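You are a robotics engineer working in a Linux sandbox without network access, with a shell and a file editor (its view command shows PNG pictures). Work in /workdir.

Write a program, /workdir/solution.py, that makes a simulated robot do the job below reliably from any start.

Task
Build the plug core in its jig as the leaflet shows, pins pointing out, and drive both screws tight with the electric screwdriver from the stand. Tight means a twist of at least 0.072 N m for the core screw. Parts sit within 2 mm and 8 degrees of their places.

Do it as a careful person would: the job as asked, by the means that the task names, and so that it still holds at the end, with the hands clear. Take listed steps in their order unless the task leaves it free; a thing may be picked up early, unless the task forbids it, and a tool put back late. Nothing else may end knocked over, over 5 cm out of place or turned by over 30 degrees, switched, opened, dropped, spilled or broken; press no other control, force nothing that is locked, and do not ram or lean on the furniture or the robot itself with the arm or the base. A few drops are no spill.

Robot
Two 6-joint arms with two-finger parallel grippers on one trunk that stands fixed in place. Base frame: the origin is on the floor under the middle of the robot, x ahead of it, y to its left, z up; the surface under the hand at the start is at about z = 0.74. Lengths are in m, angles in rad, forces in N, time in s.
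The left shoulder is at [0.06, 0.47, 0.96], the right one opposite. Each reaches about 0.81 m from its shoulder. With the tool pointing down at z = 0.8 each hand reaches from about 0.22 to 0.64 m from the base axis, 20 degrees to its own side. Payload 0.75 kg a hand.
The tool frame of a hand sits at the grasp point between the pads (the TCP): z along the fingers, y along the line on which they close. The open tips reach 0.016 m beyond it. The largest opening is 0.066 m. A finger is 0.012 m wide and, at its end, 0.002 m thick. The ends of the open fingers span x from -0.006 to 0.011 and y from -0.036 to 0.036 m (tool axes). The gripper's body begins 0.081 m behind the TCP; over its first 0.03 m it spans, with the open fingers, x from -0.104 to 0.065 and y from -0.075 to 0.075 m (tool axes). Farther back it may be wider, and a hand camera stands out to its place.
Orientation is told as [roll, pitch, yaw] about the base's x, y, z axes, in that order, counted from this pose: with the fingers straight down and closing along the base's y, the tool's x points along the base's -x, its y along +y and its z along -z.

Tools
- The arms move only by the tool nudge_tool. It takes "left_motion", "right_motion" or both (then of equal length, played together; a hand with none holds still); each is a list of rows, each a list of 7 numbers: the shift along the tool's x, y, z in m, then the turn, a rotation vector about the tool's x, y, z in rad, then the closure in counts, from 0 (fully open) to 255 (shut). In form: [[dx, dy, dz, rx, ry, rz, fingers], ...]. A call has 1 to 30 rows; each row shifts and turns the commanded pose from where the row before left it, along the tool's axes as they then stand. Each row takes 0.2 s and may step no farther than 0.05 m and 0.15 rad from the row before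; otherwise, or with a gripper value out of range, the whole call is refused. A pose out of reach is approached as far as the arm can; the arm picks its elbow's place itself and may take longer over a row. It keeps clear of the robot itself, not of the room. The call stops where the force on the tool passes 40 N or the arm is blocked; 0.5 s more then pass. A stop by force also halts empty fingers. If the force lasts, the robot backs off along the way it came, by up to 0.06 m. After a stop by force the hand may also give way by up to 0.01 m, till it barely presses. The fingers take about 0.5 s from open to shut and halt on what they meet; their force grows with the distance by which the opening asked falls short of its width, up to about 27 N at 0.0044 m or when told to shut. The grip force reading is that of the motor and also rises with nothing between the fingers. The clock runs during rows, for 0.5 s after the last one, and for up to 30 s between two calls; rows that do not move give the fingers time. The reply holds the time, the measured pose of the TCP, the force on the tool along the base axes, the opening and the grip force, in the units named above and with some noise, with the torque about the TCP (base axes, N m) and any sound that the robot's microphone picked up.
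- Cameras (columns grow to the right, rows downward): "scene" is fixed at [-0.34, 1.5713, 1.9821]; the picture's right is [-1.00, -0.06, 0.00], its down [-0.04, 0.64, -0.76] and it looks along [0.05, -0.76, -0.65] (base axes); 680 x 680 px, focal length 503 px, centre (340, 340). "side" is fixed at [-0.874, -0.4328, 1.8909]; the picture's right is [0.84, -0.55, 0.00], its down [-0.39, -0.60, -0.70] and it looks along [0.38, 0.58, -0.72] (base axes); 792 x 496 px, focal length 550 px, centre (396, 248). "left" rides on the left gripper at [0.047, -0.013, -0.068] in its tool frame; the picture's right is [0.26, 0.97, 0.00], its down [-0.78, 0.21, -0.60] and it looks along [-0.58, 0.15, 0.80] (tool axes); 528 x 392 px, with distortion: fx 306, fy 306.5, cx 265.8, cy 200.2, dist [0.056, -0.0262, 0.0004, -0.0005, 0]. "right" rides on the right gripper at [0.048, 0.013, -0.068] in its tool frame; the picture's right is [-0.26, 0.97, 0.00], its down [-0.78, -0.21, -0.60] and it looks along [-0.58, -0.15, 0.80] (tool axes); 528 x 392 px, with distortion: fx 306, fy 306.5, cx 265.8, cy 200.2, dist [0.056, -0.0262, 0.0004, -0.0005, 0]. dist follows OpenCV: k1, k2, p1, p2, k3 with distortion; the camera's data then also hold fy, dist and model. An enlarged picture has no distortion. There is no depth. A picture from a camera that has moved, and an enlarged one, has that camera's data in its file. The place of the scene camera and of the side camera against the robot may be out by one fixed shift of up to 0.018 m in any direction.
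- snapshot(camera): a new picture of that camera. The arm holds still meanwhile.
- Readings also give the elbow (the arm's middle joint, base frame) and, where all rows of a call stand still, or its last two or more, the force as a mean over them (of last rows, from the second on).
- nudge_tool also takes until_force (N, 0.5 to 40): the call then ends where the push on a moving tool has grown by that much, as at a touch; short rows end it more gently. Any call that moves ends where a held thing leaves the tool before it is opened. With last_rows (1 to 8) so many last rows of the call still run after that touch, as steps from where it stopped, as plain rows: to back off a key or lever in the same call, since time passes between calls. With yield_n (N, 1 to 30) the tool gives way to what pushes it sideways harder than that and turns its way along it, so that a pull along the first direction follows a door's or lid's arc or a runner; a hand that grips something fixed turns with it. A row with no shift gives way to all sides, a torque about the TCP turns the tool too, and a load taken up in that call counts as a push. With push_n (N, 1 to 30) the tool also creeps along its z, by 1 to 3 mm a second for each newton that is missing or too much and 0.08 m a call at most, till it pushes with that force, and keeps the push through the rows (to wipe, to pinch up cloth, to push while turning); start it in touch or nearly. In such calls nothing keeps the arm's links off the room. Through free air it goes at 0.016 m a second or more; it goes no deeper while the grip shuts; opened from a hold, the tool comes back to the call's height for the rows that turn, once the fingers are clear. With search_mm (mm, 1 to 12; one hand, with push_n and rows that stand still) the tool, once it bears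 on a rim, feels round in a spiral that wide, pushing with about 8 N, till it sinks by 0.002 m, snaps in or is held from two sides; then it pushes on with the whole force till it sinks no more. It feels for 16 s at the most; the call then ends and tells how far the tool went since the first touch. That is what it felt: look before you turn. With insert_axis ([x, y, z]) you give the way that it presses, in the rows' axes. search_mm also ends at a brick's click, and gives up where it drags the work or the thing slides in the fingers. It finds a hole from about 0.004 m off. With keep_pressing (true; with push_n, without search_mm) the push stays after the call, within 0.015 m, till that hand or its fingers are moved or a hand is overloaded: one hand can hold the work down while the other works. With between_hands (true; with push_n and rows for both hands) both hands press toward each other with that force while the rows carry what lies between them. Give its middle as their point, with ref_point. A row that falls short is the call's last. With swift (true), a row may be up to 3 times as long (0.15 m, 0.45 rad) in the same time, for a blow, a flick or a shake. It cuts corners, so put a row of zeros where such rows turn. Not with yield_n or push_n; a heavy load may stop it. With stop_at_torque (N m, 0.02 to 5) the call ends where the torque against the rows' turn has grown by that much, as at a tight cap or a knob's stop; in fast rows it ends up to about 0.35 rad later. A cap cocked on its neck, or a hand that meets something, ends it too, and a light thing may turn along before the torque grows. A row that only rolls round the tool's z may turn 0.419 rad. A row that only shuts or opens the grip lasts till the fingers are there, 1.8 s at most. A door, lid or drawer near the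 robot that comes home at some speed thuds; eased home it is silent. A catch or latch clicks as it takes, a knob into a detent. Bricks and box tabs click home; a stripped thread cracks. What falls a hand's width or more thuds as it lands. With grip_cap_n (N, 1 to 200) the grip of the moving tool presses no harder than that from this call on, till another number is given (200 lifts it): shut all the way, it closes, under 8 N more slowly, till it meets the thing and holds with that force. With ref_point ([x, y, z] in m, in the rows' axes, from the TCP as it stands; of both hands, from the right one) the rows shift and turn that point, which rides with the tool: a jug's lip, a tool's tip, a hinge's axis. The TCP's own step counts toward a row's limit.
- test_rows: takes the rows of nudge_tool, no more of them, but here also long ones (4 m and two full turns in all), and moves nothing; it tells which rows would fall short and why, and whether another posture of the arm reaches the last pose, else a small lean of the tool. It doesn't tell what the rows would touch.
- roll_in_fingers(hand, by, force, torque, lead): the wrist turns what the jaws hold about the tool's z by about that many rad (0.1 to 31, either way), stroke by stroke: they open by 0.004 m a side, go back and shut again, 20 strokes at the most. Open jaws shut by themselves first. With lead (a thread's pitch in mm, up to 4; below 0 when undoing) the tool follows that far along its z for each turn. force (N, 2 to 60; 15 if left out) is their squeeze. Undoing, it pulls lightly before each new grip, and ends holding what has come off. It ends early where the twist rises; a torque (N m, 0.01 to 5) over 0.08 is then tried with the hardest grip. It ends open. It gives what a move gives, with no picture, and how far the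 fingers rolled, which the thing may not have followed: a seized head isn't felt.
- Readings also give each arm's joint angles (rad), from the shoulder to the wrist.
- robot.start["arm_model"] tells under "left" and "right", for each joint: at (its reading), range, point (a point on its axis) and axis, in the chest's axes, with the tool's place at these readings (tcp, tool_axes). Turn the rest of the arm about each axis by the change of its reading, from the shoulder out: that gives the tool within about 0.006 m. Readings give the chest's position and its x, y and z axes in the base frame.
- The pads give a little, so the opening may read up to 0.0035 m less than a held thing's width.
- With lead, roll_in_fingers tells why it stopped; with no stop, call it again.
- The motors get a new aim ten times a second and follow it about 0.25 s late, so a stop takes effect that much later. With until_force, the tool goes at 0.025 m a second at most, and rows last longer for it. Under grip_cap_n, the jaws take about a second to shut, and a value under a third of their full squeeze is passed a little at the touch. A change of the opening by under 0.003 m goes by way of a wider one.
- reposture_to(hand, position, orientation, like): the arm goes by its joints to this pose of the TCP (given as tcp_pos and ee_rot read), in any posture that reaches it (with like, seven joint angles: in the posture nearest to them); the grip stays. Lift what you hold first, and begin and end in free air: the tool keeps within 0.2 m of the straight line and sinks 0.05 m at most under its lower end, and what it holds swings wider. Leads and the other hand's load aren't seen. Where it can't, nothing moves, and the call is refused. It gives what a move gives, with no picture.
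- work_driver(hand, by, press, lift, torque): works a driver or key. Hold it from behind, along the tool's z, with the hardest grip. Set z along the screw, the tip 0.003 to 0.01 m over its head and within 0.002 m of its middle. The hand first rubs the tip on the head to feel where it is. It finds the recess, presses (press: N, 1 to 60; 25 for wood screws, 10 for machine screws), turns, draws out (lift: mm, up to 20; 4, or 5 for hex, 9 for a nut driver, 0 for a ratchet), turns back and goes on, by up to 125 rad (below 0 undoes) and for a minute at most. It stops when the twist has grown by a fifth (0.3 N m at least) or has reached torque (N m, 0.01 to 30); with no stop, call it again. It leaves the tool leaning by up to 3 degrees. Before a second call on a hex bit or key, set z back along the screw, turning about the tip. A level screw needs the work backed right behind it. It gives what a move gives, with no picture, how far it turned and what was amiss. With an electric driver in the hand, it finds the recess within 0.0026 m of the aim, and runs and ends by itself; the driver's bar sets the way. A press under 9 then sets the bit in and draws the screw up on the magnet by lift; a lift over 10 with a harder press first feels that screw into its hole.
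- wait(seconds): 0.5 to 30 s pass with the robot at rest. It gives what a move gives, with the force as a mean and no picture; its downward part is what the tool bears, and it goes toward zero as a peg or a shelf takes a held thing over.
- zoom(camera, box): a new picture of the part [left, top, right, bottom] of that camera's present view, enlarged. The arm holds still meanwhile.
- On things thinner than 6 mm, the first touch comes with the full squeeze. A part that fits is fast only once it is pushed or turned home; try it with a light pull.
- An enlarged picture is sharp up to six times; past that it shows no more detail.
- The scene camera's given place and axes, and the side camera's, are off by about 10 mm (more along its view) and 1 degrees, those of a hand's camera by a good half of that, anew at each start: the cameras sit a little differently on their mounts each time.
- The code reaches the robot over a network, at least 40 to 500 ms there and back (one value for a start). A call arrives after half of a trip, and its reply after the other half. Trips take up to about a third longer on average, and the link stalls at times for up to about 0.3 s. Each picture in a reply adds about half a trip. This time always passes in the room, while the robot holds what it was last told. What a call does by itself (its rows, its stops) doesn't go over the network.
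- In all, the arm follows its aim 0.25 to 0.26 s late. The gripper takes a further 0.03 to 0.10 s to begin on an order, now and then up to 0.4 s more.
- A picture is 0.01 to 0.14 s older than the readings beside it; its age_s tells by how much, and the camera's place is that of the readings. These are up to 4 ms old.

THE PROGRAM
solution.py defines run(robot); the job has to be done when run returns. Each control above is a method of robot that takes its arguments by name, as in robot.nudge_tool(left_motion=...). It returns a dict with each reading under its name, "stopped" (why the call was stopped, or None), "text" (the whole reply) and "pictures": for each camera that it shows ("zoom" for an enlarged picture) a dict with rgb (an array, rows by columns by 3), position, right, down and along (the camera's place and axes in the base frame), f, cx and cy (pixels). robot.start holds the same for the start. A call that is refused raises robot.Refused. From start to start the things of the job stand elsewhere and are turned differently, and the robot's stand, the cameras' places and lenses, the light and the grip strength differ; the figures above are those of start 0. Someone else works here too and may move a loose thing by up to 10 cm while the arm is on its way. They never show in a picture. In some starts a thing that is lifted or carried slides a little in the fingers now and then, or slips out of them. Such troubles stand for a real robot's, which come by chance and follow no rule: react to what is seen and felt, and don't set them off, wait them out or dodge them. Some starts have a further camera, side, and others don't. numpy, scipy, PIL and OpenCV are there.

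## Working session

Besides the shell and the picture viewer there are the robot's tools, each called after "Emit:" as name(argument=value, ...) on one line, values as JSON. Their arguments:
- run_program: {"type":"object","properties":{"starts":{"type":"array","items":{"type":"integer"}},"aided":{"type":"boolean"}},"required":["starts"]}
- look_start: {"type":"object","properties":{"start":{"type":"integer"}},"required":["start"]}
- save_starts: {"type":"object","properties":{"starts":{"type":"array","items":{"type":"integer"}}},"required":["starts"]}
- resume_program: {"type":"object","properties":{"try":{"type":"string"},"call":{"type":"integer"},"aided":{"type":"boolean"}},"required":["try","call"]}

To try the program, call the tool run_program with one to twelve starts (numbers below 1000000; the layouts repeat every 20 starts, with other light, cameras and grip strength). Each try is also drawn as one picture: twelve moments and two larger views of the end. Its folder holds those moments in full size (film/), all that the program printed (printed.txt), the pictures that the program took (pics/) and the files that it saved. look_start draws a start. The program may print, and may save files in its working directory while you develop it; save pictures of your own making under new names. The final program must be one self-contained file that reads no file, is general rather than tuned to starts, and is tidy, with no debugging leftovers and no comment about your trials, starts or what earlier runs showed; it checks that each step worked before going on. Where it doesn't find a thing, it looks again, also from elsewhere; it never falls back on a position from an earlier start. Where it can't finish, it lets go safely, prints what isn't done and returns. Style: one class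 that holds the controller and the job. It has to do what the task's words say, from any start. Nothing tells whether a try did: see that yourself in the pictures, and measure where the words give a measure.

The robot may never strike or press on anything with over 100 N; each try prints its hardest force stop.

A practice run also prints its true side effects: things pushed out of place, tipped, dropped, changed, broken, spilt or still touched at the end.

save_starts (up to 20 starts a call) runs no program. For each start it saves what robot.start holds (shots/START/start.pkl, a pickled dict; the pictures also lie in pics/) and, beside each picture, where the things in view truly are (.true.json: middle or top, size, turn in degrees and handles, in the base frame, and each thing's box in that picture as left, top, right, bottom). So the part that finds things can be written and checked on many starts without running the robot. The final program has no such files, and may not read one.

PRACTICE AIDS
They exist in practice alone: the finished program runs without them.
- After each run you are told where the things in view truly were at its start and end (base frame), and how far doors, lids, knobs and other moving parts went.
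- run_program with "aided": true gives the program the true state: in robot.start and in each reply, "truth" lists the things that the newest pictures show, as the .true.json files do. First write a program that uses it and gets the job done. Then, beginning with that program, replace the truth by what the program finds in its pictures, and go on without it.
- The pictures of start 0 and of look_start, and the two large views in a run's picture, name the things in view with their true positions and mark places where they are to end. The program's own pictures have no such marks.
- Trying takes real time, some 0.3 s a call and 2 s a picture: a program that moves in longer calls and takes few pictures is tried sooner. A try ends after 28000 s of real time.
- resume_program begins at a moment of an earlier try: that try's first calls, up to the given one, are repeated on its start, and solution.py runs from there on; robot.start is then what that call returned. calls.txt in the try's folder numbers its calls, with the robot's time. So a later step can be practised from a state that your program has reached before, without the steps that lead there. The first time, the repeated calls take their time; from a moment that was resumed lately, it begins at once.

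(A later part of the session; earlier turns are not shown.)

```bash
cd /workdir && cat src/d_arm.py dev/harness.py dev/full.py dev/drop.py dev/quick.py
```

```text
# ---------------------------------------------------------------- the arms

UPPER_ARM, FOREARM, HAND = 0.30594, 0.30, 0.19974
SHOULDERS = {"left": np.array([0.06, 0.47, 0.96]), "right": np.array([0.06, -0.47, 0.96])}
STRAIGHTEST = 0.3
LOWEST = np.array([-2.0, -1.2, STRAIGHTEST + 0.05, -2.9, 0.25, -2.9])
HIGHEST = np.array([2.0, 1.38, 2.6, 2.9, 2.1, 2.9])
PLAY = np.array([4.5, 11.0, 4.5, 2.5, 1.0, 3.0]) * 0.001
STIFFNESS = np.array([90.0, 265.0, 227.0, 90.0, 90.0, 15.0])
TIP = np.array([4.2, 0.0, 15.5]) * MM
PLATFORM_TOP, PLATFORM_EDGE = 0.834, 180


def forward(hand, joints):
    """The tool's pose for the angles of waist, shoulder, elbow and the three wrist joints."""
    upper_arm = about_z(joints[0]) @ about_y(joints[1])
    forearm = upper_arm @ about_y(joints[2])
    tool = forearm @ about_z(joints[3]) @ about_y(joints[4]) @ about_z(joints[5])
    return frame(tool, SHOULDERS[hand] + UPPER_ARM * upper_arm[:, 2] + FOREARM * forearm[:, 2] + HAND * tool[:, 2])


def backward(hand, poses):
    """Joint angles for one or many poses of the tool; the arm points at those out of reach."""
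    wrist = poses[..., :3, 3] - HAND * poses[..., :3, 2] - SHOULDERS[hand]
    span = length(wrist)
    waist = np.arctan2(wrist[..., 1], wrist[..., 0])
    elbow = np.arccos(np.clip((span ** 2 - UPPER_ARM ** 2 - FOREARM ** 2) / (2 * UPPER_ARM * FOREARM), -1, 1))
    elbow = np.maximum(elbow, STRAIGHTEST)
    shoulder = (np.arccos(wrist[..., 2] / span)
                - np.arctan2(FOREARM * np.sin(elbow), UPPER_ARM + FOREARM * np.cos(elbow)))
    forearm = Rotation.from_euler("ZY", np.stack([waist, shoulder + elbow], -1)).as_matrix()
    rest = forearm.swapaxes(-1, -2) @ poses[..., :3, :3]
    return np.stack([waist, shoulder, elbow, np.arctan2(rest[..., 1, 2], rest[..., 0, 2]),
                     np.arccos(np.clip(rest[..., 2, 2], -1, 1)), np.arctan2(rest[..., 2, 1], -rest[..., 2, 0])], -1)


def arm_jacobian(hand, joints, point):
    """How a point of the tool shifts and the tool turns (base axes) per radian of each joint."""
    rotation, pivot, axes, pivots = np.eye(3), SHOULDERS[hand], [], []
    for angle, axis, link in zip(joints, (2, 1, 1, 2, 1, 2), (0, UPPER_ARM, FOREARM, 0, 0, HAND)):
        rotation = rotation @ (about_z if axis == 2 else about_y)(angle)
        axes.append(rotation[:, axis])
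        pivots.append(pivot)
        pivot = pivot + link * rotation[:, 2]
    return np.hstack([np.cross(axes, pivot + rotation @ point - pivots), axes]).T


def gap_between(pose, goal, point):
    return np.r_[apply(goal, point) - apply(pose, point), turn_vector(goal[:3, :3] @ pose[:3, :3].T)]


def sag(hand, joints, load=0.0):
    """By how much the joints rest off their aim under the arm's own weight and a load (N) at the fingertips."""
    weight = np.array([0, 10.5, 8.5, 7.0, 7.0, 7.0])
    torques = weight * arm_jacobian(hand, joints, (-0.015, 0, -0.11))[2] + load * arm_jacobian(hand, joints, TIP)[2]
    return -torques / STIFFNESS


def joint_errors(joints, errors):
    """What the joint readings lack: a constant for each, and the bending of shoulder and elbow."""
    forearm = FOREARM * np.sin(joints[..., 1] + joints[..., 2])
    levers = np.stack([UPPER_ARM * np.sin(joints[..., 1]) + forearm, forearm], -1)
    return errors[:6] + levers * errors[6:8] @ np.eye(6)[1:3]


def true_pose(hand, joints, errors):
    """The tool's pose given the errors of the joints, of the hand's mounting, and a shift for the rest."""
    return shifted(moved(forward(hand, joints + joint_errors(joints, errors)), errors[8:14]), errors[14:])


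def strain(joints, slack=0.0):
    """A cost that rises near the ends of the joints' ranges and is infinite beyond them."""
    room = np.minimum(joints - LOWEST, HIGHEST - joints)
    return np.where(room.min(-1) > -min(slack, 0.05), 2 * np.sum(np.maximum(1 - room / 0.3, 0) ** 2, -1), np.inf)


def wrist_turn(name, start, end):
    """The cost of turning the wrist between two postures; the driver must not be swung over."""
    return (end - start) ** 2 @ (0, 0, 0, 1 if name == "driver" else 0.02, 0, 0.01)


def hand_pose(tip, heading, pitch):
    """The tool with its fingertips at a point; with pitch they lean away from the camera's side."""
    rotation = about_z(heading) @ about_y(-pitch) @ FINGERS_DOWN
    return frame(rotation, tip - rotation @ TIP)


def raised(pose, height):
    return shifted(pose, height * UP)


def hand_points(opening):
    """Points on the fingertips, the fingers and the rest of the hand, in the tool's frame."""
    def fingers(heights):
        rims = [np.c_[finger_section(z, opening, side), [z] * 4] for z in heights for side in (1, -1)]
        return np.vstack([(rim * k + np.roll(rim, 1, 0) * (3 - k)) / 3 for rim in rims for k in range(3)])

    rail = lattice((-30, -5, 20), np.linspace(-75, 75, 9), (-81, -105))
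    bracket = lattice((-104, -85, -65, -45), (-22, 0, 22), (-96, -120))
    camera = lattice((35, 62), (-28, -9, 9, 28), (-62, -95))
    wrist = np.vstack([np.c_[arc(35, count=8), [z] * 8] for z in range(-220, -110, 20)])
    return [points * MM for points in (fingers((15.5, 13, 10.5, 8, 5.5, 3)), fingers(range(-72, 1, 9)),
                                       np.vstack([rail, bracket, camera, wrist]))]


def forearm_points(hand, joints):
    """Points along the underside of the forearm, for many postures."""
    waist, shoulder, forearm = joints[:, :1], joints[:, 1:2], joints[:, 1:2] + joints[:, 2:3]
    along = np.linspace(0, FOREARM, 12)
    out = UPPER_ARM * np.sin(shoulder) + along * np.sin(forearm)
    up = UPPER_ARM * np.cos(shoulder) + along * np.cos(forearm) - 0.035
    return np.concatenate([np.stack([out * np.cos(waist) - side * np.sin(waist),
                                     out * np.sin(waist) + side * np.cos(waist), up], -1)
                           for side in (-0.03, 0, 0.03)], 1) + SHOULDERS[hand]


# ---------------------------------------------------------------- room to move

def height_maps(bodies):
    """Heights over the bench in cells of a millimetre, widened by 0, 3, 10 and 22 cells."""
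    above = frame(np.diag([1.0, -1.0, -1.0]), (0.45, 0, TABLE + 200))
    sheet = {"rgb": np.zeros((1600, 900, 0)), "f": 200 / MM, "centre": np.array([450.0, 800.0])}
    nearness = render(sheet, [dict(body, pose=inverse(above) @ body["pose"]) for body in bodies], GREEN)[1]
    heights = np.maximum(above[2, 3] - 1 / np.maximum(nearness, 1e-3), TABLE).astype(np.float32)
    heights[:, :PLATFORM_EDGE] = PLATFORM_TOP
    return [cv2.dilate(heights, np.ones((2 * cells + 1,) * 2, np.uint8)) for cells in (0, 3, 10, 22)]


def height_under(heights, points):
    columns = np.clip(np.rint(points[..., 0] / MM).astype(int), 0, heights.shape[1] - 1)
    rows = np.clip(np.rint(800 - points[..., 1] / MM).astype(int), 0, heights.shape[0] - 1)
    return heights[rows, columns]


def headroom(heights, poses, points):
    """For each pose, how far the lowest of the points that it carries is above what lies under it."""
    placed = points @ poses[:, :3, :3].swapaxes(1, 2) + poses[:, None, :3, 3]
    return np.min(placed[..., 2] - height_under(heights, placed), 1)


# ---------------------------------------------------------------- ways to lie and to be held

ALIKE_AFTER = {"fork": 180, "divider": 180, "cutout": 180, "screw": 30, "tray": 180, "stand": 180}
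SIDES = [(0, 0), (90, 0), (-90, 0), (180, 0), (0, -90), (0, 90)]
RESTS = {"fork": SIDES[:2] + SIDES[3:5], "divider": SIDES[:2], "carrier": SIDES[:5], "cutout": SIDES[:2] + SIDES[5:],
         "screw": [(83.6, 0), (180, 0)], "driver": SIDES[1:3] + SIDES[4:]}
PAD = TIP - 5 * MM * UP
TIP_CORNERS = TIP + np.array([(-5, 0, 0), (5, 0, 0)]) * MM


def symmetries(kind):
    """The moves after which a thing is the same as before."""
    flips = [np.eye(4)] + [frame(turn((np.pi, 0, 0)), 16 * MM * UP)] * (kind in ("divider", "cutout"))
    return [frame(about_z(angle * DEG)) @ flip for flip in flips for angle in range(0, 360, ALIKE_AFTER.get(kind, 360))]


def laid_down(kind, rotation):
    """The thing in that attitude on a floor at z = 0, with its middle over the origin."""
    points = SHAPES[kind]["points"] @ rotation.T
    return frame(rotation, -np.r_[points.mean(0)[:2], points[:, 2].min()])


def laid_flat(pose, rest, floor):
    """The pose nearest to the given one in which a thing has that attitude on a floor of that height."""
    on_floor = pose @ inverse(rest)
    return frame(about_z(yaw_of(on_floor)), (*on_floor[:2, 3], floor)) @ rest


def resting_poses(kind):
    return [laid_down(kind, turn(np.r_[tilt, 0] * DEG)) for tilt in RESTS.get(kind, SIDES[:1])]


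def leaning_poses(kind):
    """Attitudes some 25 degrees apart in which a thing may have come to lean against something."""
    steepest = 31 if size_of(kind) > 0.04 else 91 if kind in ("divider", "cutout") else 166
    sides = {"screw": 1, "fork": 180, "divider": 180, "cutout": 180}.get(kind, 360)
    return [laid_down(kind, turn((tilt * DEG, 0, 0)) @ about_z(side * DEG)) for tilt in range(15, steepest, 25)
            for side in np.arange(0, sides, min(60, 25 / np.sin(tilt * DEG)))]


def skewed(angle):
    """A sideways lean of the hand about its pads, in degrees; a part follows it when the fingers shut."""
    return frame(turn((angle * DEG, 0, 0)), PAD) @ frame(None, -PAD)


def grips(across, width, cost, middle, leans, *levels):
    """Ways to pinch a thing along `across`, with the pads at `middle` (mm): the tool's pose, width and cost.

    A level is a direction that may be up, and how high the fingertips then are over the middle;
    the hand leans from the first such direction by each of the angles given.
    """
    up, ways = levels[0][0], []
    for side, lean in itertools.product((1, -1), leans):
        back = turn(lean * DEG * across) @ up
        rotation = np.c_[np.cross(back, side * across), side * across, -back]
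        corners = (TIP_CORNERS - PAD) @ rotation.T
        pad = np.array(middle) * MM + sum((level * MM - min(corners @ way)) * way for way, level in levels)
        camera_low = rotation[:, 0] @ up < 0 and len(levels) == 1
        ways.append((frame(rotation, pad - rotation @ PAD), width, cost + (lean / (25 if camera_low else 40)) ** 2))
    return ways


def block_grips(size, middle, costs):
    """Grips on a block that has any side up, and those by which it can be tipped over onto the next side."""
    def level(up, depth):
        half = abs(up @ size) / 2
        return up, max(half - depth, 0.8 - half)

    ways = []
    for across, width, cost in zip(np.eye(3), size, costs):
        for up in [turn(angle * DEG * across).round() @ np.roll(across, 1) for angle in range(0, 360, 90)]:
            if cost is None:
                break
            ways += grips(across, width, cost, middle, range(-48, 49, 6 if up[2] else 16), level(up, 8))
            ways += grips(across, width, cost + 2, middle, range(-48, 49, 8) if up[2] else (), level(up, 5.5))
            ways += grips(across, width, cost + 1, middle, range(36, 55, 3),
                          level(up, 10.5), level(np.cross(across, up), 10.5))
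    return ways


def round_grips(width, height, closings, cost):
    """Grips on an upright round thing; `cost` rises with the turn away from closing along its y."""
    return [way for closing in closings
            for way in grips(about_z(closing * DEG)[:, 0], width, cost[0] + cost[1] * abs(closing - 90),
                             (0, 0, height), range(-48, 49, 6), (UP, 0))]


def grip_table():
    ways = {kind: block_grips((*FOOTPRINTS[kind], 16), (0, 0, 8), costs) for kind, costs in
            (("fork", (0, 3, 2)), ("divider", (0, 3, 1)), ("cutout", (1, 0, 1)), ("carrier", (None, 0, 0)))}
    ways["screw"] = (block_grips((8.6, 8.6, 11), (0, 0, 15.5), (0, None, None))
                     + round_grips(8.6, 13, range(30, 180, 30), (0, 0)))
    ways["shell"] = (round_grips(50, 2.5, (80, 90, 100), (0, 0.02)) + round_grips(50, 4.7, range(40, 141, 10), (1.5, 0))
                     + grips(np.eye(3)[1], 24, 2, (29, 0, 4.7), range(-48, 49, 6), (UP, 0)))
    ways["cover"] = round_grips(50, 7, range(40, 141, 10), (0, 0.01)) + round_grips(50, 11, (60, 90, 120), (2, 0))
    ways["driver"] = [(hand_pose(0.135 * UP, heading * DEG, pitch * DEG), 42, abs(pitch + 72) / 30 + heading % 180 / 9)
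                      for heading in range(0, 360, 90) for pitch in range(-90, -64, 5)]
    return {kind: dict(zip(("pose", "width", "cost"), map(np.array, zip(*rows)))) for kind, rows in ways.items()}


GRIPS = grip_table()

# ---- development harness (not part of the final program)
import pickle, time, os, traceback
np.set_printoptions(precision=2,suppress=True,linewidth=200)
LOG=[None]; LAST=[None]; NCALL=[0]; JOB=[None]
def log(*a):
    if LOG[0] is None: LOG[0]=open('log.txt','w')
    print(f'[{NCALL[0]}]',*a,file=LOG[0],flush=True)
def ps(T): return '(%.1f %.1f %.1f | %.1f %.1f %.1f)'%(*(T[:3,3]*1000),*Rotation.from_matrix(T[:3,:3]).as_euler('xyz',degrees=True))
def ss(v): return '(%.1f %.1f %.1f | %.1f %.1f %.1f)'%tuple(v/spread(1,1,1,1,1,1))
class Counted:
    def __init__(s,r): s.r=r; s.start=r.start; s.Refused=r.Refused; s.moves=[]
    def __getattr__(s,n):
        def f(**k):
            out=getattr(s.r,n)(**k); NCALL[0]+=1
            if out.get('stopped'): log('STOPPED',out['stopped'])
            t=out['text']
            for key in ('heard','sound','microphone'):
                if key in t.lower(): i=t.lower().find(key); log('SOUND',t[max(0,i-30):i+120].replace('\n',' ')); break
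            if out.get('truth'):
                for q in out['truth']: TRUTH[q['name']]=q
                TRUTH['all']=out['truth']
            return out
        return f
TRUTH={}
_track=track
def track(picture,bodies,groups):
    out=_track(picture,bodies,groups); TRACKS.append((picture,bodies,groups,out)); return out
TRACKS=[]; GUESS=[]; _worth=worth
def worth(g): GUESS.append(g); return _worth(g)
def dump(tag):
    if not TRACKS: return ''
    picture,bodies,groups,out=max(TRACKS,key=lambda t:evidence(t[3][0])); TRACKS.clear()
    key=lambda m: next((k for k,v in SHAPES.items() if v is m),None) or float(np.min(abs(m['points'][:,1]))*2000-.4)
    strip=lambda B:[{**{k:v for k,v in b.items() if k!='edges'},'model':key(b['model'])} for b in B]
    with open('fits.pkl','ab') as f: pickle.dump(dict(n=NCALL[0],tag=tag,png=cv2.imencode('.jpg',picture['rgb'].astype('u1'),[1,97,cv2.IMWRITE_JPEG_SAMPLING_FACTOR,cv2.IMWRITE_JPEG_SAMPLING_FACTOR_444])[1],f=picture['f'],centre=picture['centre'],bodies=strip(bodies),groups=groups,out=strip(out[0])),f)
    return ' '.join('%s %.2f/%d %s'%(b['name'],b['match'],b['shown'],ss(out[1][b['name']]['step'])) for b in out[0] if b['fitted'] and b['shown']>0)
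class Dev(PlugCoreJob):
    def study(s,hand,picture,doubts,*a,**k):
        TRACKS.clear(); r=super().study(hand,picture,doubts,*a,**k); log('  study',hand[0],dump('study')); return r
    def recognise(s,hand,wide,votes,point,name):
        TRACKS.clear(); t=time.process_time(); r=super().recognise(hand,wide,votes,point,name); log('  recognise',hand[0],name,point[:2]*1000,r,dump('recognise'),'%.1fs'%(time.process_time()-t)); return r
    def close_look(s,hand,name,point,reach):
        t=time.process_time(); look,g=super().close_look(hand,name,point,reach); TRACKS.clear()
        log('  close',hand[0],name,point*1000,[('F' if q['rest'] is not None else 'L')+'%.2f/%d'%(q['bodies'][0]['match'],q['bodies'][0]['shown']) for q in g[:3]],'%.1fs'%(time.process_time()-t))
        B=look['bodies']+(g[0]['bodies'] if g else []); TRACKS.append((look,B,{},(B,{'sought':{'step':np.zeros(6)}}))); dump('close'); s.checkpoint('close',name=name,point=point,hand=hand,reach=reach); return look,g
    def identify(s,name,look,guesses):
        t=time.process_time(); GUESS.clear(); r=super().identify(name,look,guesses); TRACKS.clear()
        G=sorted({id(g):g for g in GUESS if len(g['bodies'])>1}.values(),key=_worth,reverse=True); mid=SHAPES[kind_of(name)]['points']; mid=(mid.max(0)+mid.min(0))/2
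        log(' IDENT',name,r,'%.0fs'%(time.process_time()-t),*['%s%d %s %s t%.0f;'%('F' if g['rest'] is not None else 'L',_worth(g),np.array([b['match'] for b in g['bodies']]),(apply(g['pose'],mid)*1000).round(),np.arccos(np.clip(g['pose'][2,2],-1,1))/DEG) for g in G[:2]],
            'TRUE',[(*[round(v*1000) for v in q['centre']],q.get('tilt')) for q in TRUTH.get('all',[]) if q['name'].endswith(kind_of(name))]); return r
    def find_mount(s,hand):
        TRACKS.clear(); r=super().find_mount(hand); log('mount',hand,[('%.2f'%t[3][0][0]['match'],ss(t[3][1]['fingers']['step'])) for t in TRACKS]); dump('mount'); return r
    def send(s,hand,aims,**k):
        r=super().send(hand,aims,**k)
        with open('moves.pkl','ab') as f: pickle.dump(dict(n=NCALL[0],hand=hand,rows=len(aims),aim=s.aim[hand],u=s.joints[hand],tool=s.tool(hand),bias=s.bias[hand],F=s.reading[hand+'_contact_force'],M=s.reading[hand+'_ft_torque'],w=s.opening(hand),t=s.reading['time_s'],held=[n for n,b in s.base.items() if b==hand]),f)
        return r
    def approach(s,hand,goal,point=TIP,*a,**k):
        n=NCALL[0]; r=super().approach(hand,goal,point,*a,**k); log('  approach',NCALL[0]-n,ss(gap_between(s.tool(hand),goal,point))); return r
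    def travel(s,hand,goal):
        r=super().travel(hand,goal); log(' travel',hand[0],s.joints[hand],ss(gap_between(s.tool(hand),goal,TIP))); return r
    def where(s,hand):
        n=next((n for n,b in s.base.items() if b==hand and n in SEATS and SEATS[n][0] in s.base),None)
        return ss(step_between(s.over_seat(n,0),s.pose_of(n))) if n else ''
    def stir(s,hand,poses,radii,point=TIP):
        super().stir(hand,poses,radii,point); log('    stir',s.where(hand),s.force(hand),'%.1f'%s.load[hand])
    def lower(s,hand,goal,point=TIP,*a,**k):
        n=NCALL[0]; r=super().lower(hand,goal,point,*a,**k); log('  lower',NCALL[0]-n,ss(gap_between(s.tool(hand),goal,point)),s.force(hand),s.where(hand)); return r
    def learn(s,*a):
        super().learn(*a)
        if s.oddness>25: log('  odd',a[1],'%.0f'%s.oddness)
    def plan_grip(s,name):
        t=time.process_time(); r=super().plan_grip(name); log('PLAN',name,r[0],'lean %.0f'%(np.arcsin((s.pose_of(name)@r[1])[2,0])/DEG),r[2:],'at',ps(s.pose_of(name)),s.base[name],'%.1fs'%(time.process_time()-t)); return r
    def put_down(s,name,hand):
        log('PUT DOWN',name); super().put_down(name,hand); log(' put at',ps(s.pose_of(name)))
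    def feel_in(s,name,hand,dip):
        log(' FEEL',name,dip); return super().feel_in(name,hand,dip)
    def sees_held(s,name,*a):
        r=super().sees_held(name,*a); log('  held',r,s.where(s.base[name])); return r
    def pinch(s,hand,name,grip,width):
        try: super().pinch(hand,name,grip,width)
        finally: log('  pinch',name,width,'%.1f'%s.opening(hand))
    def sits_right(s,hand,name):
        r=super().sits_right(hand,name); log(' SITS',name,r); return r
    def probe(s,tag):
        hand=s.base['driver']; p=s.picture(hand,apply(s.pose_of('driver'),(0,0,.003)),.012)
        B,G=s.scene(hand,{'driver':HELD}); TRACKS.clear(); TRACKS.append((p,B,G,(B,G))); dump(tag)
        log('S',tag,min(((s.pose_of('driver')[:3,3]-s.head_of(n))*1000 for n in SCREWS),key=length),s.reading[hand+'_contact_force'],[(q.get('pivot') or q['centre'],q.get('tilt'),q.get('yaw',q.get('now'))) for q in TRUTH.get('all',[]) if q['name'].endswith(('screw','shaft','driver'))])
    def persist(s,step,*a):
        def wrapped_step(*a):
            try: return step(*a)
            except InterruptedError as e: log('MISHAP',e); s.checkpoint('mishap'); raise
        log('STEP',step.__name__,*a); r=super().persist(wrapped_step,*a); s.checkpoint(step.__name__); return r
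    def checkpoint(s,tag,**extra):
        if tag in('fit','mishap','failed'): log('TRUTH',[(q['name'][-7:],*[round(v*1000) for v in q['centre']],q.get('yaw'),q.get('tilt')) for q in TRUTH.get('all',[]) if abs(q['centre'][1])<.46 and not q['name'].endswith(('leaflet','shaft',': o'))])
        log('CHECKPOINT',tag,'t=%.0f'%s.reading['time_s']); d={k:v for k,v in s.__dict__.items() if k not in('robot','overviews')}; d['reading']={k:v for k,v in s.reading.items() if k!='pictures'}
        d['lens']={h:dict(s.robot.start['pictures'][h],rgb=np.zeros((392,528,0))) for h in HANDS}
        d['extra']=extra; d['truth']=TRUTH.get('all'); pickle.dump(d,open(f'state{NCALL[0]}.pkl','wb'))
    @classmethod
    def resume(cls,robot,run,n):
        s=cls.__new__(cls); d=pickle.load(open(f'/workdir/runs/{run}/state{n}.pkl','rb')); s.robot=Counted(robot); s.robot.start=dict(robot.start,pictures=d.pop('lens')); s.__dict__.update(d); s.overviews=[]; NCALL[0]=n; s.done=[k for k in SEATS if s.base.get(k)==SEATS[k][0]]; return s
    def report(s):
        for n in s.base: log('MAP',n,s.base[n],ps(s.pose_of(n)))
        for h in HANDS: log('ERR',h,s.estimate[s.slots[h]][:8]/DEG,ss(s.estimate[s.slots[h]][8:14]),'bias',s.bias[h]*1000)
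class Limited(Dev):
    def travel(s,*a):
        if time.time()-T0>2400: raise RuntimeError('dev time limit')
        return super().travel(*a)
T0=time.time()
def run(robot):
    j=Limited(Counted(robot))
    try: j.work(); log('FINISHED')
    except Exception: log('FAILED',traceback.format_exc()); print(traceback.format_exc()[-100:]); j.checkpoint('failed')
    j.report()
class Dropper(Dev):
    """dev only: lets each small part fall once somewhere between its place and the seat"""
    dropped=None
    def insert(s,name,hand):
        if s.dropped is None: s.dropped=set(); s.rng=np.random.default_rng(int(abs(s.estimate).sum()*1e6)%99991)
        if name not in s.dropped and s.rng.random()<0.5:
            k=min(1,s.rng.uniform(0.05,1.2)); to=s.over_seat(name,0)[:3,3]+np.r_[s.rng.normal(0,.012,2),0]
            for f in (1,.7,.4,0):
                g=shifted(s.tool(hand),f*k*(to-s.middle_of(name))*(1,1,0)+UP*.012)
                if np.isfinite(s.reach_costs(hand,g[None],s.opening(hand),s.obstacles())[0]): break
            s.dropped.add(name); s.travel(hand,g); log('DROP',name,s.middle_of(name)*1000); s.set_fingers(hand,OPEN); s.set_fingers(hand,0); raise InterruptedError('dropped '+name)
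        s.dropped.add(name)
        return super().insert(name,hand)
    def travel(s,*a):
        if time.time()-T0>2100: raise RuntimeError('dev time limit')
        return super().travel(*a)
T0=time.time()
def run(robot):
    j=Dropper(Counted(robot))
    try: j.work(); log('FINISHED')
    except Exception: log('FAILED',traceback.format_exc()); print(traceback.format_exc()[-100:]); j.checkpoint('failed')
    j.report()
def run(robot):
    j=Dev(Counted(robot))
    try:
        j.persist(j.survey)
        for n in POCKETS: j.persist(j.locate,n)
        for n in list(SEATS)[:2]: j.persist(j.fit,n); j.done.append(n)
    except Exception: log('FAILED',traceback.format_exc()); print(traceback.format_exc()[-600:])
```

```bash
cd /workdir && sed -n 1,330p src/e_job.py
```

```text
# ---------------------------------------------------------------- the job

# The leaflet's steps in their order: each part, what it goes into, and where.
SEATS = {
    "shell": ("jig", at(0, 0, JIG_FLOOR)),
    "first fork": ("shell", at(5.95, 6.78, SLOT_FLOOR)),
    "second fork": ("shell", at(5.95, -6.78, SLOT_FLOOR)),
    "divider": ("shell", at(5.45, 0, SLOT_FLOOR)),
    "cutout": ("shell", at(-14.05, 0, SLOT_FLOOR)),
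    "carrier": ("shell", at(26.5, 0, SLOT_FLOOR)),
    "cover": ("shell", at(0, 0, SHELL_FLANGE)),
    "first screw": ("cover", at(0, SCREW_HOLE, 4)),
    "second screw": ("cover", at(0, -SCREW_HOLE, 4)),
}
SEAT_DEPTHS = {"shell": 6, "fork": 8, "divider": 8, "cutout": 8, "carrier": 8, "cover": 4, "screw": 12}
GUIDED = 4
ENTRY_TILTS = {"shell": (1.5, 1.5), "fork": (9, 3.5), "divider": (10, 3), "cutout": (5, 6), "carrier": (4, 5),
               "cover": (-1, -1), "screw": (5, 5)}
SCREWS = ("first screw", "second screw")
DRIVER_SOCKET = at(0, 0, 6)
DRIVER_WEIGHT, DRIVING_PRESS = 2.5, 17.0
COLOURS = {"holder": "orange", "tray": "blue", "stand": "pale", "jig": "pale", "shell": "grey", "cover": "grey",
           "cutout": "pale", "fork": "brass", "divider": "black", "carrier": "black", "screw": "black",
           "driver": "black"}
BOLTED = ("stand", "jig")
FIXTURES = ("holder", "tray", *BOLTED)
NAMES = (*FIXTURES, *SEATS, "driver", "leaflet")

ARM_DOUBT = np.r_[np.array([1.2, 1.2, 1.5, 2.5, 2.5, 2.5]) * DEG, 0.02, 0.02, spread(1.5, 1.5, 1.5, 0.5, 0.5, 0.5),
                  np.full(3, 1.0 * MM)]
FAR, CLOSE = spread(15, 15, 10, 3, 3, 4), spread(5, 5, 2, 0.2, 0.2, 3)
POCKETED, UNPROVEN = spread(0.5, 0.5, 0.003, 0.01, 0.01, 2), spread(0.4, 0.4, 2, 2, 2, 3)
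THREADED, LOOSE = spread(0.25, 0.25, 3, 0.01, 0.01, 0.01), spread(3, 3, 0.15, 3, 3, 6)
HELD, SLID = spread(1.5, 0.3, 0.15, 0.4, 3, 1.5), spread(3, 0.6, 0.3, 0.8, 14, 3)
LYING, LEANING = spread(1.5, 1.5, 0.3, 2, 2, 6), spread(1.5, 1.5, 0.3, 5, 5, 9)
WOBBLY = {"fork": spread(0.7, 0.7, 0.1, 8, 0.5, 2), "divider": spread(0.7, 0.7, 0.1, 9, 0.5, 2),
          "cutout": spread(0.7, 0.7, 0.1, 0.5, 2, 3), "carrier": spread(0.7, 0.7, 0.1, 0.5, 4, 3),
          "screw": spread(0.7, 0.7, 0.3, 12, 12, 0.01)}
TOUCH, BUMP = 3.0, 14.0
HOVER = 0.035
DETOUR = 8.0
OPEN = 66.0


def worth(guess):
    """How well pictures bear out a guess at a part's pose; lying flat is likelier than leaning."""
    return evidence(guess["bodies"]) * (0.7 if guess["rest"] is None else 1)


class PlugCoreJob:
    """The controller of both arms and the job that they do.

    A step that goes wrong but can be tried again raises InterruptedError; RuntimeError ends the job.
    """

    def __init__(self, robot):
        self.robot = robot
        self.joints, self.aim, self.mount, self.nominal_mount = {}, {}, {}, {}
        self.bias = {hand: np.zeros(6) for hand in HANDS}
        self.lean = {hand: np.zeros(6) for hand in HANDS}
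        self.closure = {hand: 0 for hand in HANDS}
        self.load = {hand: 0.0 for hand in HANDS}
        self.parked = set()
        self.take(robot.start)
        # One Kalman filter holds the errors of both arms and the places of all free-standing things.
        sizes = [len(ARM_DOUBT)] * 2 + [4] * len(NAMES)
        self.slots = dict(zip(HANDS + NAMES, np.split(np.arange(sum(sizes)), np.cumsum(sizes))))
        self.estimate = np.zeros(sum(sizes))
        self.covariance = np.diag(np.r_[ARM_DOUBT, ARM_DOUBT, np.zeros(4 * len(NAMES))] ** 2)
        # What bears each thing (None if it stands free), its pose on that, and the socket's pose if it is in one.
        self.base, self.local, self.socket = {}, {}, {}
        self.done, self.last_seen = [], {}
        self.overviews = []
        self.setbacks, self.chance = 0, np.random.default_rng(0)

    # ------------------------------------------------------------ where things are

    def tool(self, hand):
        return true_pose(hand, self.joints[hand], self.estimate[self.slots[hand]])

    def camera(self, hand):
        return self.tool(hand) @ self.mount[hand]

    def joints_for(self, hand, poses):
        """The readings at which the tool truly has one or many poses."""
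        errors = self.estimate[self.slots[hand]]
        joints = backward(hand, frame(None, -errors[14:]) @ poses @ inverse(moved(np.eye(4), errors[8:14])))
        return joints - joint_errors(joints - joint_errors(joints, errors), errors)

    def pose_of(self, name, estimate=None):
        if name in HANDS:
            return self.tool(name)
        if self.base[name]:
            return self.pose_of(self.base[name]) @ self.local[name]
        place = (self.estimate if estimate is None else estimate)[self.slots[name]]
        return frame(about_z(place[3]), place[:3]) @ self.local[name]

    def stack_under(self, name):
        """The thing and all that bears it, from the bottom up."""
        return [*self.stack_under(self.base[name]), name] if self.base.get(name) else [name]

    def note_standing(self, name, pose, doubt=0.1, height_doubt=0.3 * MM):
        self.base[name], self.local[name], self.socket[name] = None, frame(pose[:3, :3]), None
        self.restart(self.slots[name], np.r_[pose[:3, 3], 0], [doubt, doubt, height_doubt, 10 * doubt])

    def restart(self, slot, values, doubts):
        self.estimate[slot] = values
        self.covariance[slot, :] = self.covariance[:, slot] = 0
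        self.covariance[slot, slot] = np.square(doubts)

    def note_carried(self, name, base, pose):
        self.base[name], self.local[name], self.socket[name] = base, inverse(self.pose_of(base)) @ pose, None

    def note_seated(self, name, base, socket):
        self.base[name], self.local[name], self.socket[name] = base, socket, socket

    def forget(self, name):
        for other in [other for other, base in self.base.items() if base == name]:
            self.forget(other)
        if self.base[name] != "holder":
            self.last_seen[name] = self.middle_of(name)
        del self.base[name]

    def learn(self, hand, name, seen, doubt):
        """Corrects the arm's errors and the thing's place by the pose in which the camera saw it."""
        def surprise(estimate):
            camera = true_pose(hand, self.joints[hand], estimate[self.slots[hand]]) @ self.mount[hand]
            return step_between(seen, inverse(camera) @ self.pose_of(name, estimate) @ inverse(self.local[name]))

        slot = self.slots[name]
        if name not in BOLTED:
            self.covariance[slot, slot] += np.square([1 * MM, 1 * MM, 0, 1 * DEG])
        along_sight = np.r_[0.004 * seen[:3, 3] @ seen[:3, :3], 0, 0, 0]
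        noise = 9 * doubt + np.diag(spread(0.15, 0.15, 0.15, 0.4, 0.4, 0.3) ** 2) + np.outer(along_sight, along_sight)
        estimate, slopes = self.estimate, np.zeros((6, len(self.estimate)))
        for first in (True, False, False):
            gap = surprise(estimate)
            for index in np.r_[self.slots[hand], slot]:
                slopes[:, index] = (surprise(estimate + 1e-5 * (np.arange(len(estimate)) == index)) - gap) / 1e-5
            if first:
                self.oddness = gap @ np.linalg.solve(slopes @ self.covariance @ slopes.T + noise, gap)
                if self.oddness > 25 and name not in BOLTED:
                    self.covariance[slot, slot] += np.square([30 * MM, 30 * MM, 0, 20 * DEG])
            gain = self.covariance @ slopes.T @ np.linalg.inv(slopes @ self.covariance @ slopes.T + noise)
            estimate = self.estimate - gain @ (gap + slopes @ (self.estimate - estimate))
        self.estimate, self.covariance = estimate, self.covariance - gain @ slopes @ self.covariance
        self.covariance = (self.covariance + self.covariance.T) / 2

    # ------------------------------------------------------------ moving

    def take(self, reply):
        self.reading = reply
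        for hand in HANDS:
            rotation = Rotation.from_euler("xyz", reply[hand + "_ee_rot"]).as_matrix() @ FINGERS_DOWN
            self.joints[hand] = backward(hand, frame(rotation, reply[hand + "_tcp_pos"]))

    def opening(self, hand):
        return self.reading[hand + "_width"] / MM

    def force(self, hand):
        """What pushes on the tool, the weight of what it carries aside."""
        felt = self.reading.get(hand + "_mean force", self.reading[hand + "_contact_force"])
        return np.array(felt) + UP * self.weight_in(hand)

    def weight_in(self, hand):
        return DRIVER_WEIGHT * (self.base.get("driver") == hand)

    def aim_for(self, hand, joints):
        """The aim at which the joints, friction aside, come to rest at those angles."""
        return joints - sag(hand, joints, self.load[hand] + self.weight_in(hand)) + self.bias[hand]

    def reset_aim(self, hand):
        """Makes the commanded pose known, without moving far."""
        self.aim[hand] = self.aim_for(hand, self.joints[hand])
        self.lean[hand] = np.zeros(6)
        pose = forward(hand, self.aim[hand])
        angles = Rotation.from_matrix(pose[:3, :3] @ FINGERS_DOWN).as_euler("xyz")
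        self.take(self.robot.reposture_to(hand=hand, position=pose[:3, 3].tolist(), orientation=angles.tolist()))

    def send(self, hand, aims):
        """Commands the joints' aims row by row."""
        rows = []
        for aim in aims:
            for count in itertools.count(2):
                poses = [forward(hand, joints) for joints in np.linspace(self.aim[hand], aim, count)]
                steps = np.array([step_between(*pair) for pair in zip(poses, poses[1:])])
                if length(steps[:, :3]).max() < 0.047 and length(steps[:, 3:]).max() < 0.145:
                    break
            rows += [step + [self.closure[hand]] for step in steps.tolist()]
            self.aim[hand] = aim
        for first in range(0, len(rows), 30):
            self.take(self.robot.nudge_tool(**{hand + "_motion": rows[first:first + 30]}))
            reason = self.reading["stopped"]
            if reason:
                self.load[hand] = 0
                self.reset_aim(hand)
                raise InterruptedError(reason)

    def steer(self, hand, route, free=True, extra=0.0):
        """Leads the joints along a route, aiming far enough ahead to overcome their friction.

        In free air, what the joints still lack afterwards is added to later aims.
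        """
        here, lean, aims = self.joints[hand], self.lean[hand], []
        for joints in route:
            share = np.clip((joints - here) / (0.0006, 0.001, 0.002, 0.002, 0.002, 0.004), -1, 1)
            here, lean = joints, share * PLAY + (1 - abs(share)) * lean
            aims.append(self.aim_for(hand, joints) + lean)
        self.send(hand, np.array(aims) + extra)
        ahead = here + lean - self.joints[hand]
        self.lean[hand] = np.clip(ahead, -PLAY, PLAY)
        if free and length(self.force(hand) * (0.4, 0.4, 1)) < TOUCH + 0.5:
            change = (ahead - self.lean[hand]) * (0.7, 0.7, 0.6, 0.4, 0.25, 0.4)
            self.bias[hand] = np.clip(self.bias[hand] + change, -0.025, 0.025)

    def approach(self, hand, goal, point=TIP, tolerance=0.7 * MM, tries=6, stride=8 * MM):
        """Brings a point of the tool straight to its goal, correcting by the readings on the way."""
        start = self.tool(hand)
        way = gap_between(start, goal, point)
        count = int(length(way[:3]) / stride) + 1
        for k in range(1, count + tries):
            share = min(k / count, 1)
            rotation = turn(share * way[3:]) @ start[:3, :3]
            target = frame(rotation, apply(start, point) + share * way[:3] - rotation @ point)
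            self.steer(hand, [self.joints_toward(hand, target, point)])
            if length(self.force(hand)) > BUMP:
                self.relax(hand)
                raise InterruptedError("the hand has met something")
            gap = gap_between(self.tool(hand), goal, point)
            if k >= count and length(gap[:3] * (1, 1, 0.7)) < tolerance and length(gap[3:]) < 20 * tolerance:
                break

    def lower(self, hand, goal, point=TIP, stride=2 * MM):
        """Lets a point of the tool down till it is at its goal or something bears it."""
        def left():
            return -gap_between(self.tool(hand), goal, point)[2]

        weight = self.load[hand]
        for _ in range(int(left() / stride) + 6):
            before = left()
            if before < 0.7 * MM or self.force(hand)[2] > TOUCH:
                break
            self.steer(hand, [self.joints_toward(hand, raised(goal, max(before - stride, 0)), point)], False)
            self.load[hand] -= 1.0 * (before - left() < 0.3 * MM)
        self.load[hand] = weight

    def relax(self, hand):
        """Takes the push off the joints, so that the arm stays put when the fingers open or shut."""
        self.lean[hand] = np.zeros(6)
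        self.steer(hand, [self.joints[hand]], False)

    def joints_toward(self, hand, goal, point):
        """Joints that put the point at its goal, sparing the sticky big joints where the wrist can do it."""
        gap = gap_between(self.tool(hand), goal, point)
        if length(gap[:3]) > 4 * MM or length(gap[3:]) > 3 * DEG:
            return self.joints_for(hand, goal)
        weights = 1 / spread(0.2, 0.2, 0.4, 0.6, 0.6, 0.6)
        slopes = arm_jacobian(hand, self.joints[hand], point) * weights[:, None]
        reluctance = np.array([0.006, 0.006, 0.003, 0.02, 0.02, 0.05]) ** -2
        return self.joints[hand] + np.linalg.solve(slopes.T @ slopes + np.diag(reluctance), slopes.T @ (gap * weights))

    def set_fingers(self, hand, opening):
        self.closure[hand] = int(round(255 * (1 - np.clip(opening / OPEN, 0, 1))))
        self.send(hand, [self.aim[hand]])

    def obstacles(self, *ignored):
        return height_maps([{"model": SHAPES[kind_of(name)], "pose": self.pose_of(name)}
                            for name, base in self.base.items() if name not in ignored and base not in HANDS])

    def clearance(self, hand, poses, opening, maps):
        """For each pose of the tool, the height to spare under hand and forearm."""
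        spare = [headroom(heights, poses, points) - margin * MM
                 for heights, points, margin in zip(maps, hand_points(opening), (0.6, 2, 7))]
        forearm = forearm_points(hand, backward(hand, poses))
        return np.min([*spare, np.min(forearm[..., 2] - height_under(maps[-1], forearm), 1)], 0)

    def route_to(self, hand, goal):
        """Joint angles, row by row, that lift the hand over what stands between it and the goal."""
        start, maps = self.tool(hand), self.obstacles()
        errors = self.estimate[self.slots[hand]]
        load = [apply(self.local[name], SHAPES[kind_of(name)]["points"][::4])
                for name, base in self.base.items() if base == hand]
        best = (-np.inf, None)
        for rise, pull in sorted(itertools.product((0, 0.03, 0.06, 0.1, 0.15, 0.21, 0.28), (0, 0.05, 0.11)), key=sum):
            level = min(start[2, 3], goal[2, 3]) + rise
            up, down = (self.joints_for(hand, np.array([raised(pose, share * max(level - pose[2, 3], 0))
                                                        for share in (0, 0.33, 0.67, 1)])) for pose in (start, goal))
            middle = forward(hand, (up[-1] + down[-1]) / 2)
            middle = backward(hand, shifted(middle, pull * unit((SHOULDERS[hand] - middle[:3, 3]) * (1, 0.3, 0))))
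            corners = np.vstack([up, np.r_[middle[:3], (up[-1, 3:] + down[-1, 3:]) / 2], down[::-1]])
            corners[1:-1] = np.clip(corners[1:-1], LOWEST - 0.1, HIGHEST + 0.03)
            effort = np.r_[0, np.cumsum(length(np.diff(corners, axis=0) / (0.07, 0.07, 0.12, 0.14, 0.14, 0.14)))]
            eased = np.sin(np.linspace(0, np.pi / 2, int(1.3 * effort[-1]) + 4)[1:]) ** 2 * effort[-1]
            route, probes = (np.stack([np.interp(marks, effort, column) for column in corners.T], 1)
                             for marks in (eased, np.arange(0, effort[-1] + 0.2, 0.2)))
            poses = np.array([true_pose(hand, joints, errors) for joints in probes])
            tight, wide = (np.min([self.clearance(hand, poses, self.opening(hand), maps[k:])]
                                  + [headroom(maps[2 * k], poses, points) for points in load], 0) for k in (0, 1))
            from_ends = np.min([length(poses[:, :3, 3] - end[:3, 3]) + 0.1 * length(poses[:, :3, 0] - end[:3, 0])
                                for end in (start, goal)], 0)
            score = (10 * np.minimum(tight - min(tight[0], 0), 0).min()
                     + np.minimum(wide - 0.012, 0)[from_ends > 0.03].sum() / 100)
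            best = max(best, (score, route), key=lambda option: option[0])
            if score == 0:
                break
        return best[1]

    def travel(self, hand, goal):
        other = HANDS[hand == "left"]
        if other not in self.parked and other not in self.base.values():
            self.park(other)
        self.parked.discard(hand)
        self.restart(self.slots[hand][14:], 0, ARM_DOUBT[14:])
        route = self.route_to(hand, goal)
        self.steer(hand, [*route, route[-1]])

    def park(self, hand):
        self.steer(hand, self.route_to(hand, hand_pose((0.3, SHOULDERS[hand][1] * 1.12, 1.03), 0, 0)))
        self.parked.add(hand)

    # ------------------------------------------------------------ looking

    def picture(self, hand, centre=None, radius=0.0):
        """A picture of the hand's camera, enlarged to a ball round `centre` if that is given."""
        lens = self.robot.start["pictures"][hand]
        size = full = np.array(lens["rgb"].shape[1::-1])
        corner = np.zeros(2)
        if centre is not None:
            point = apply(inverse(self.camera(hand)), centre)
            size = full * np.clip(2 * radius / max(point[2], NEAR) * lens["f"] / full[1], 1 / 6, 1)
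```

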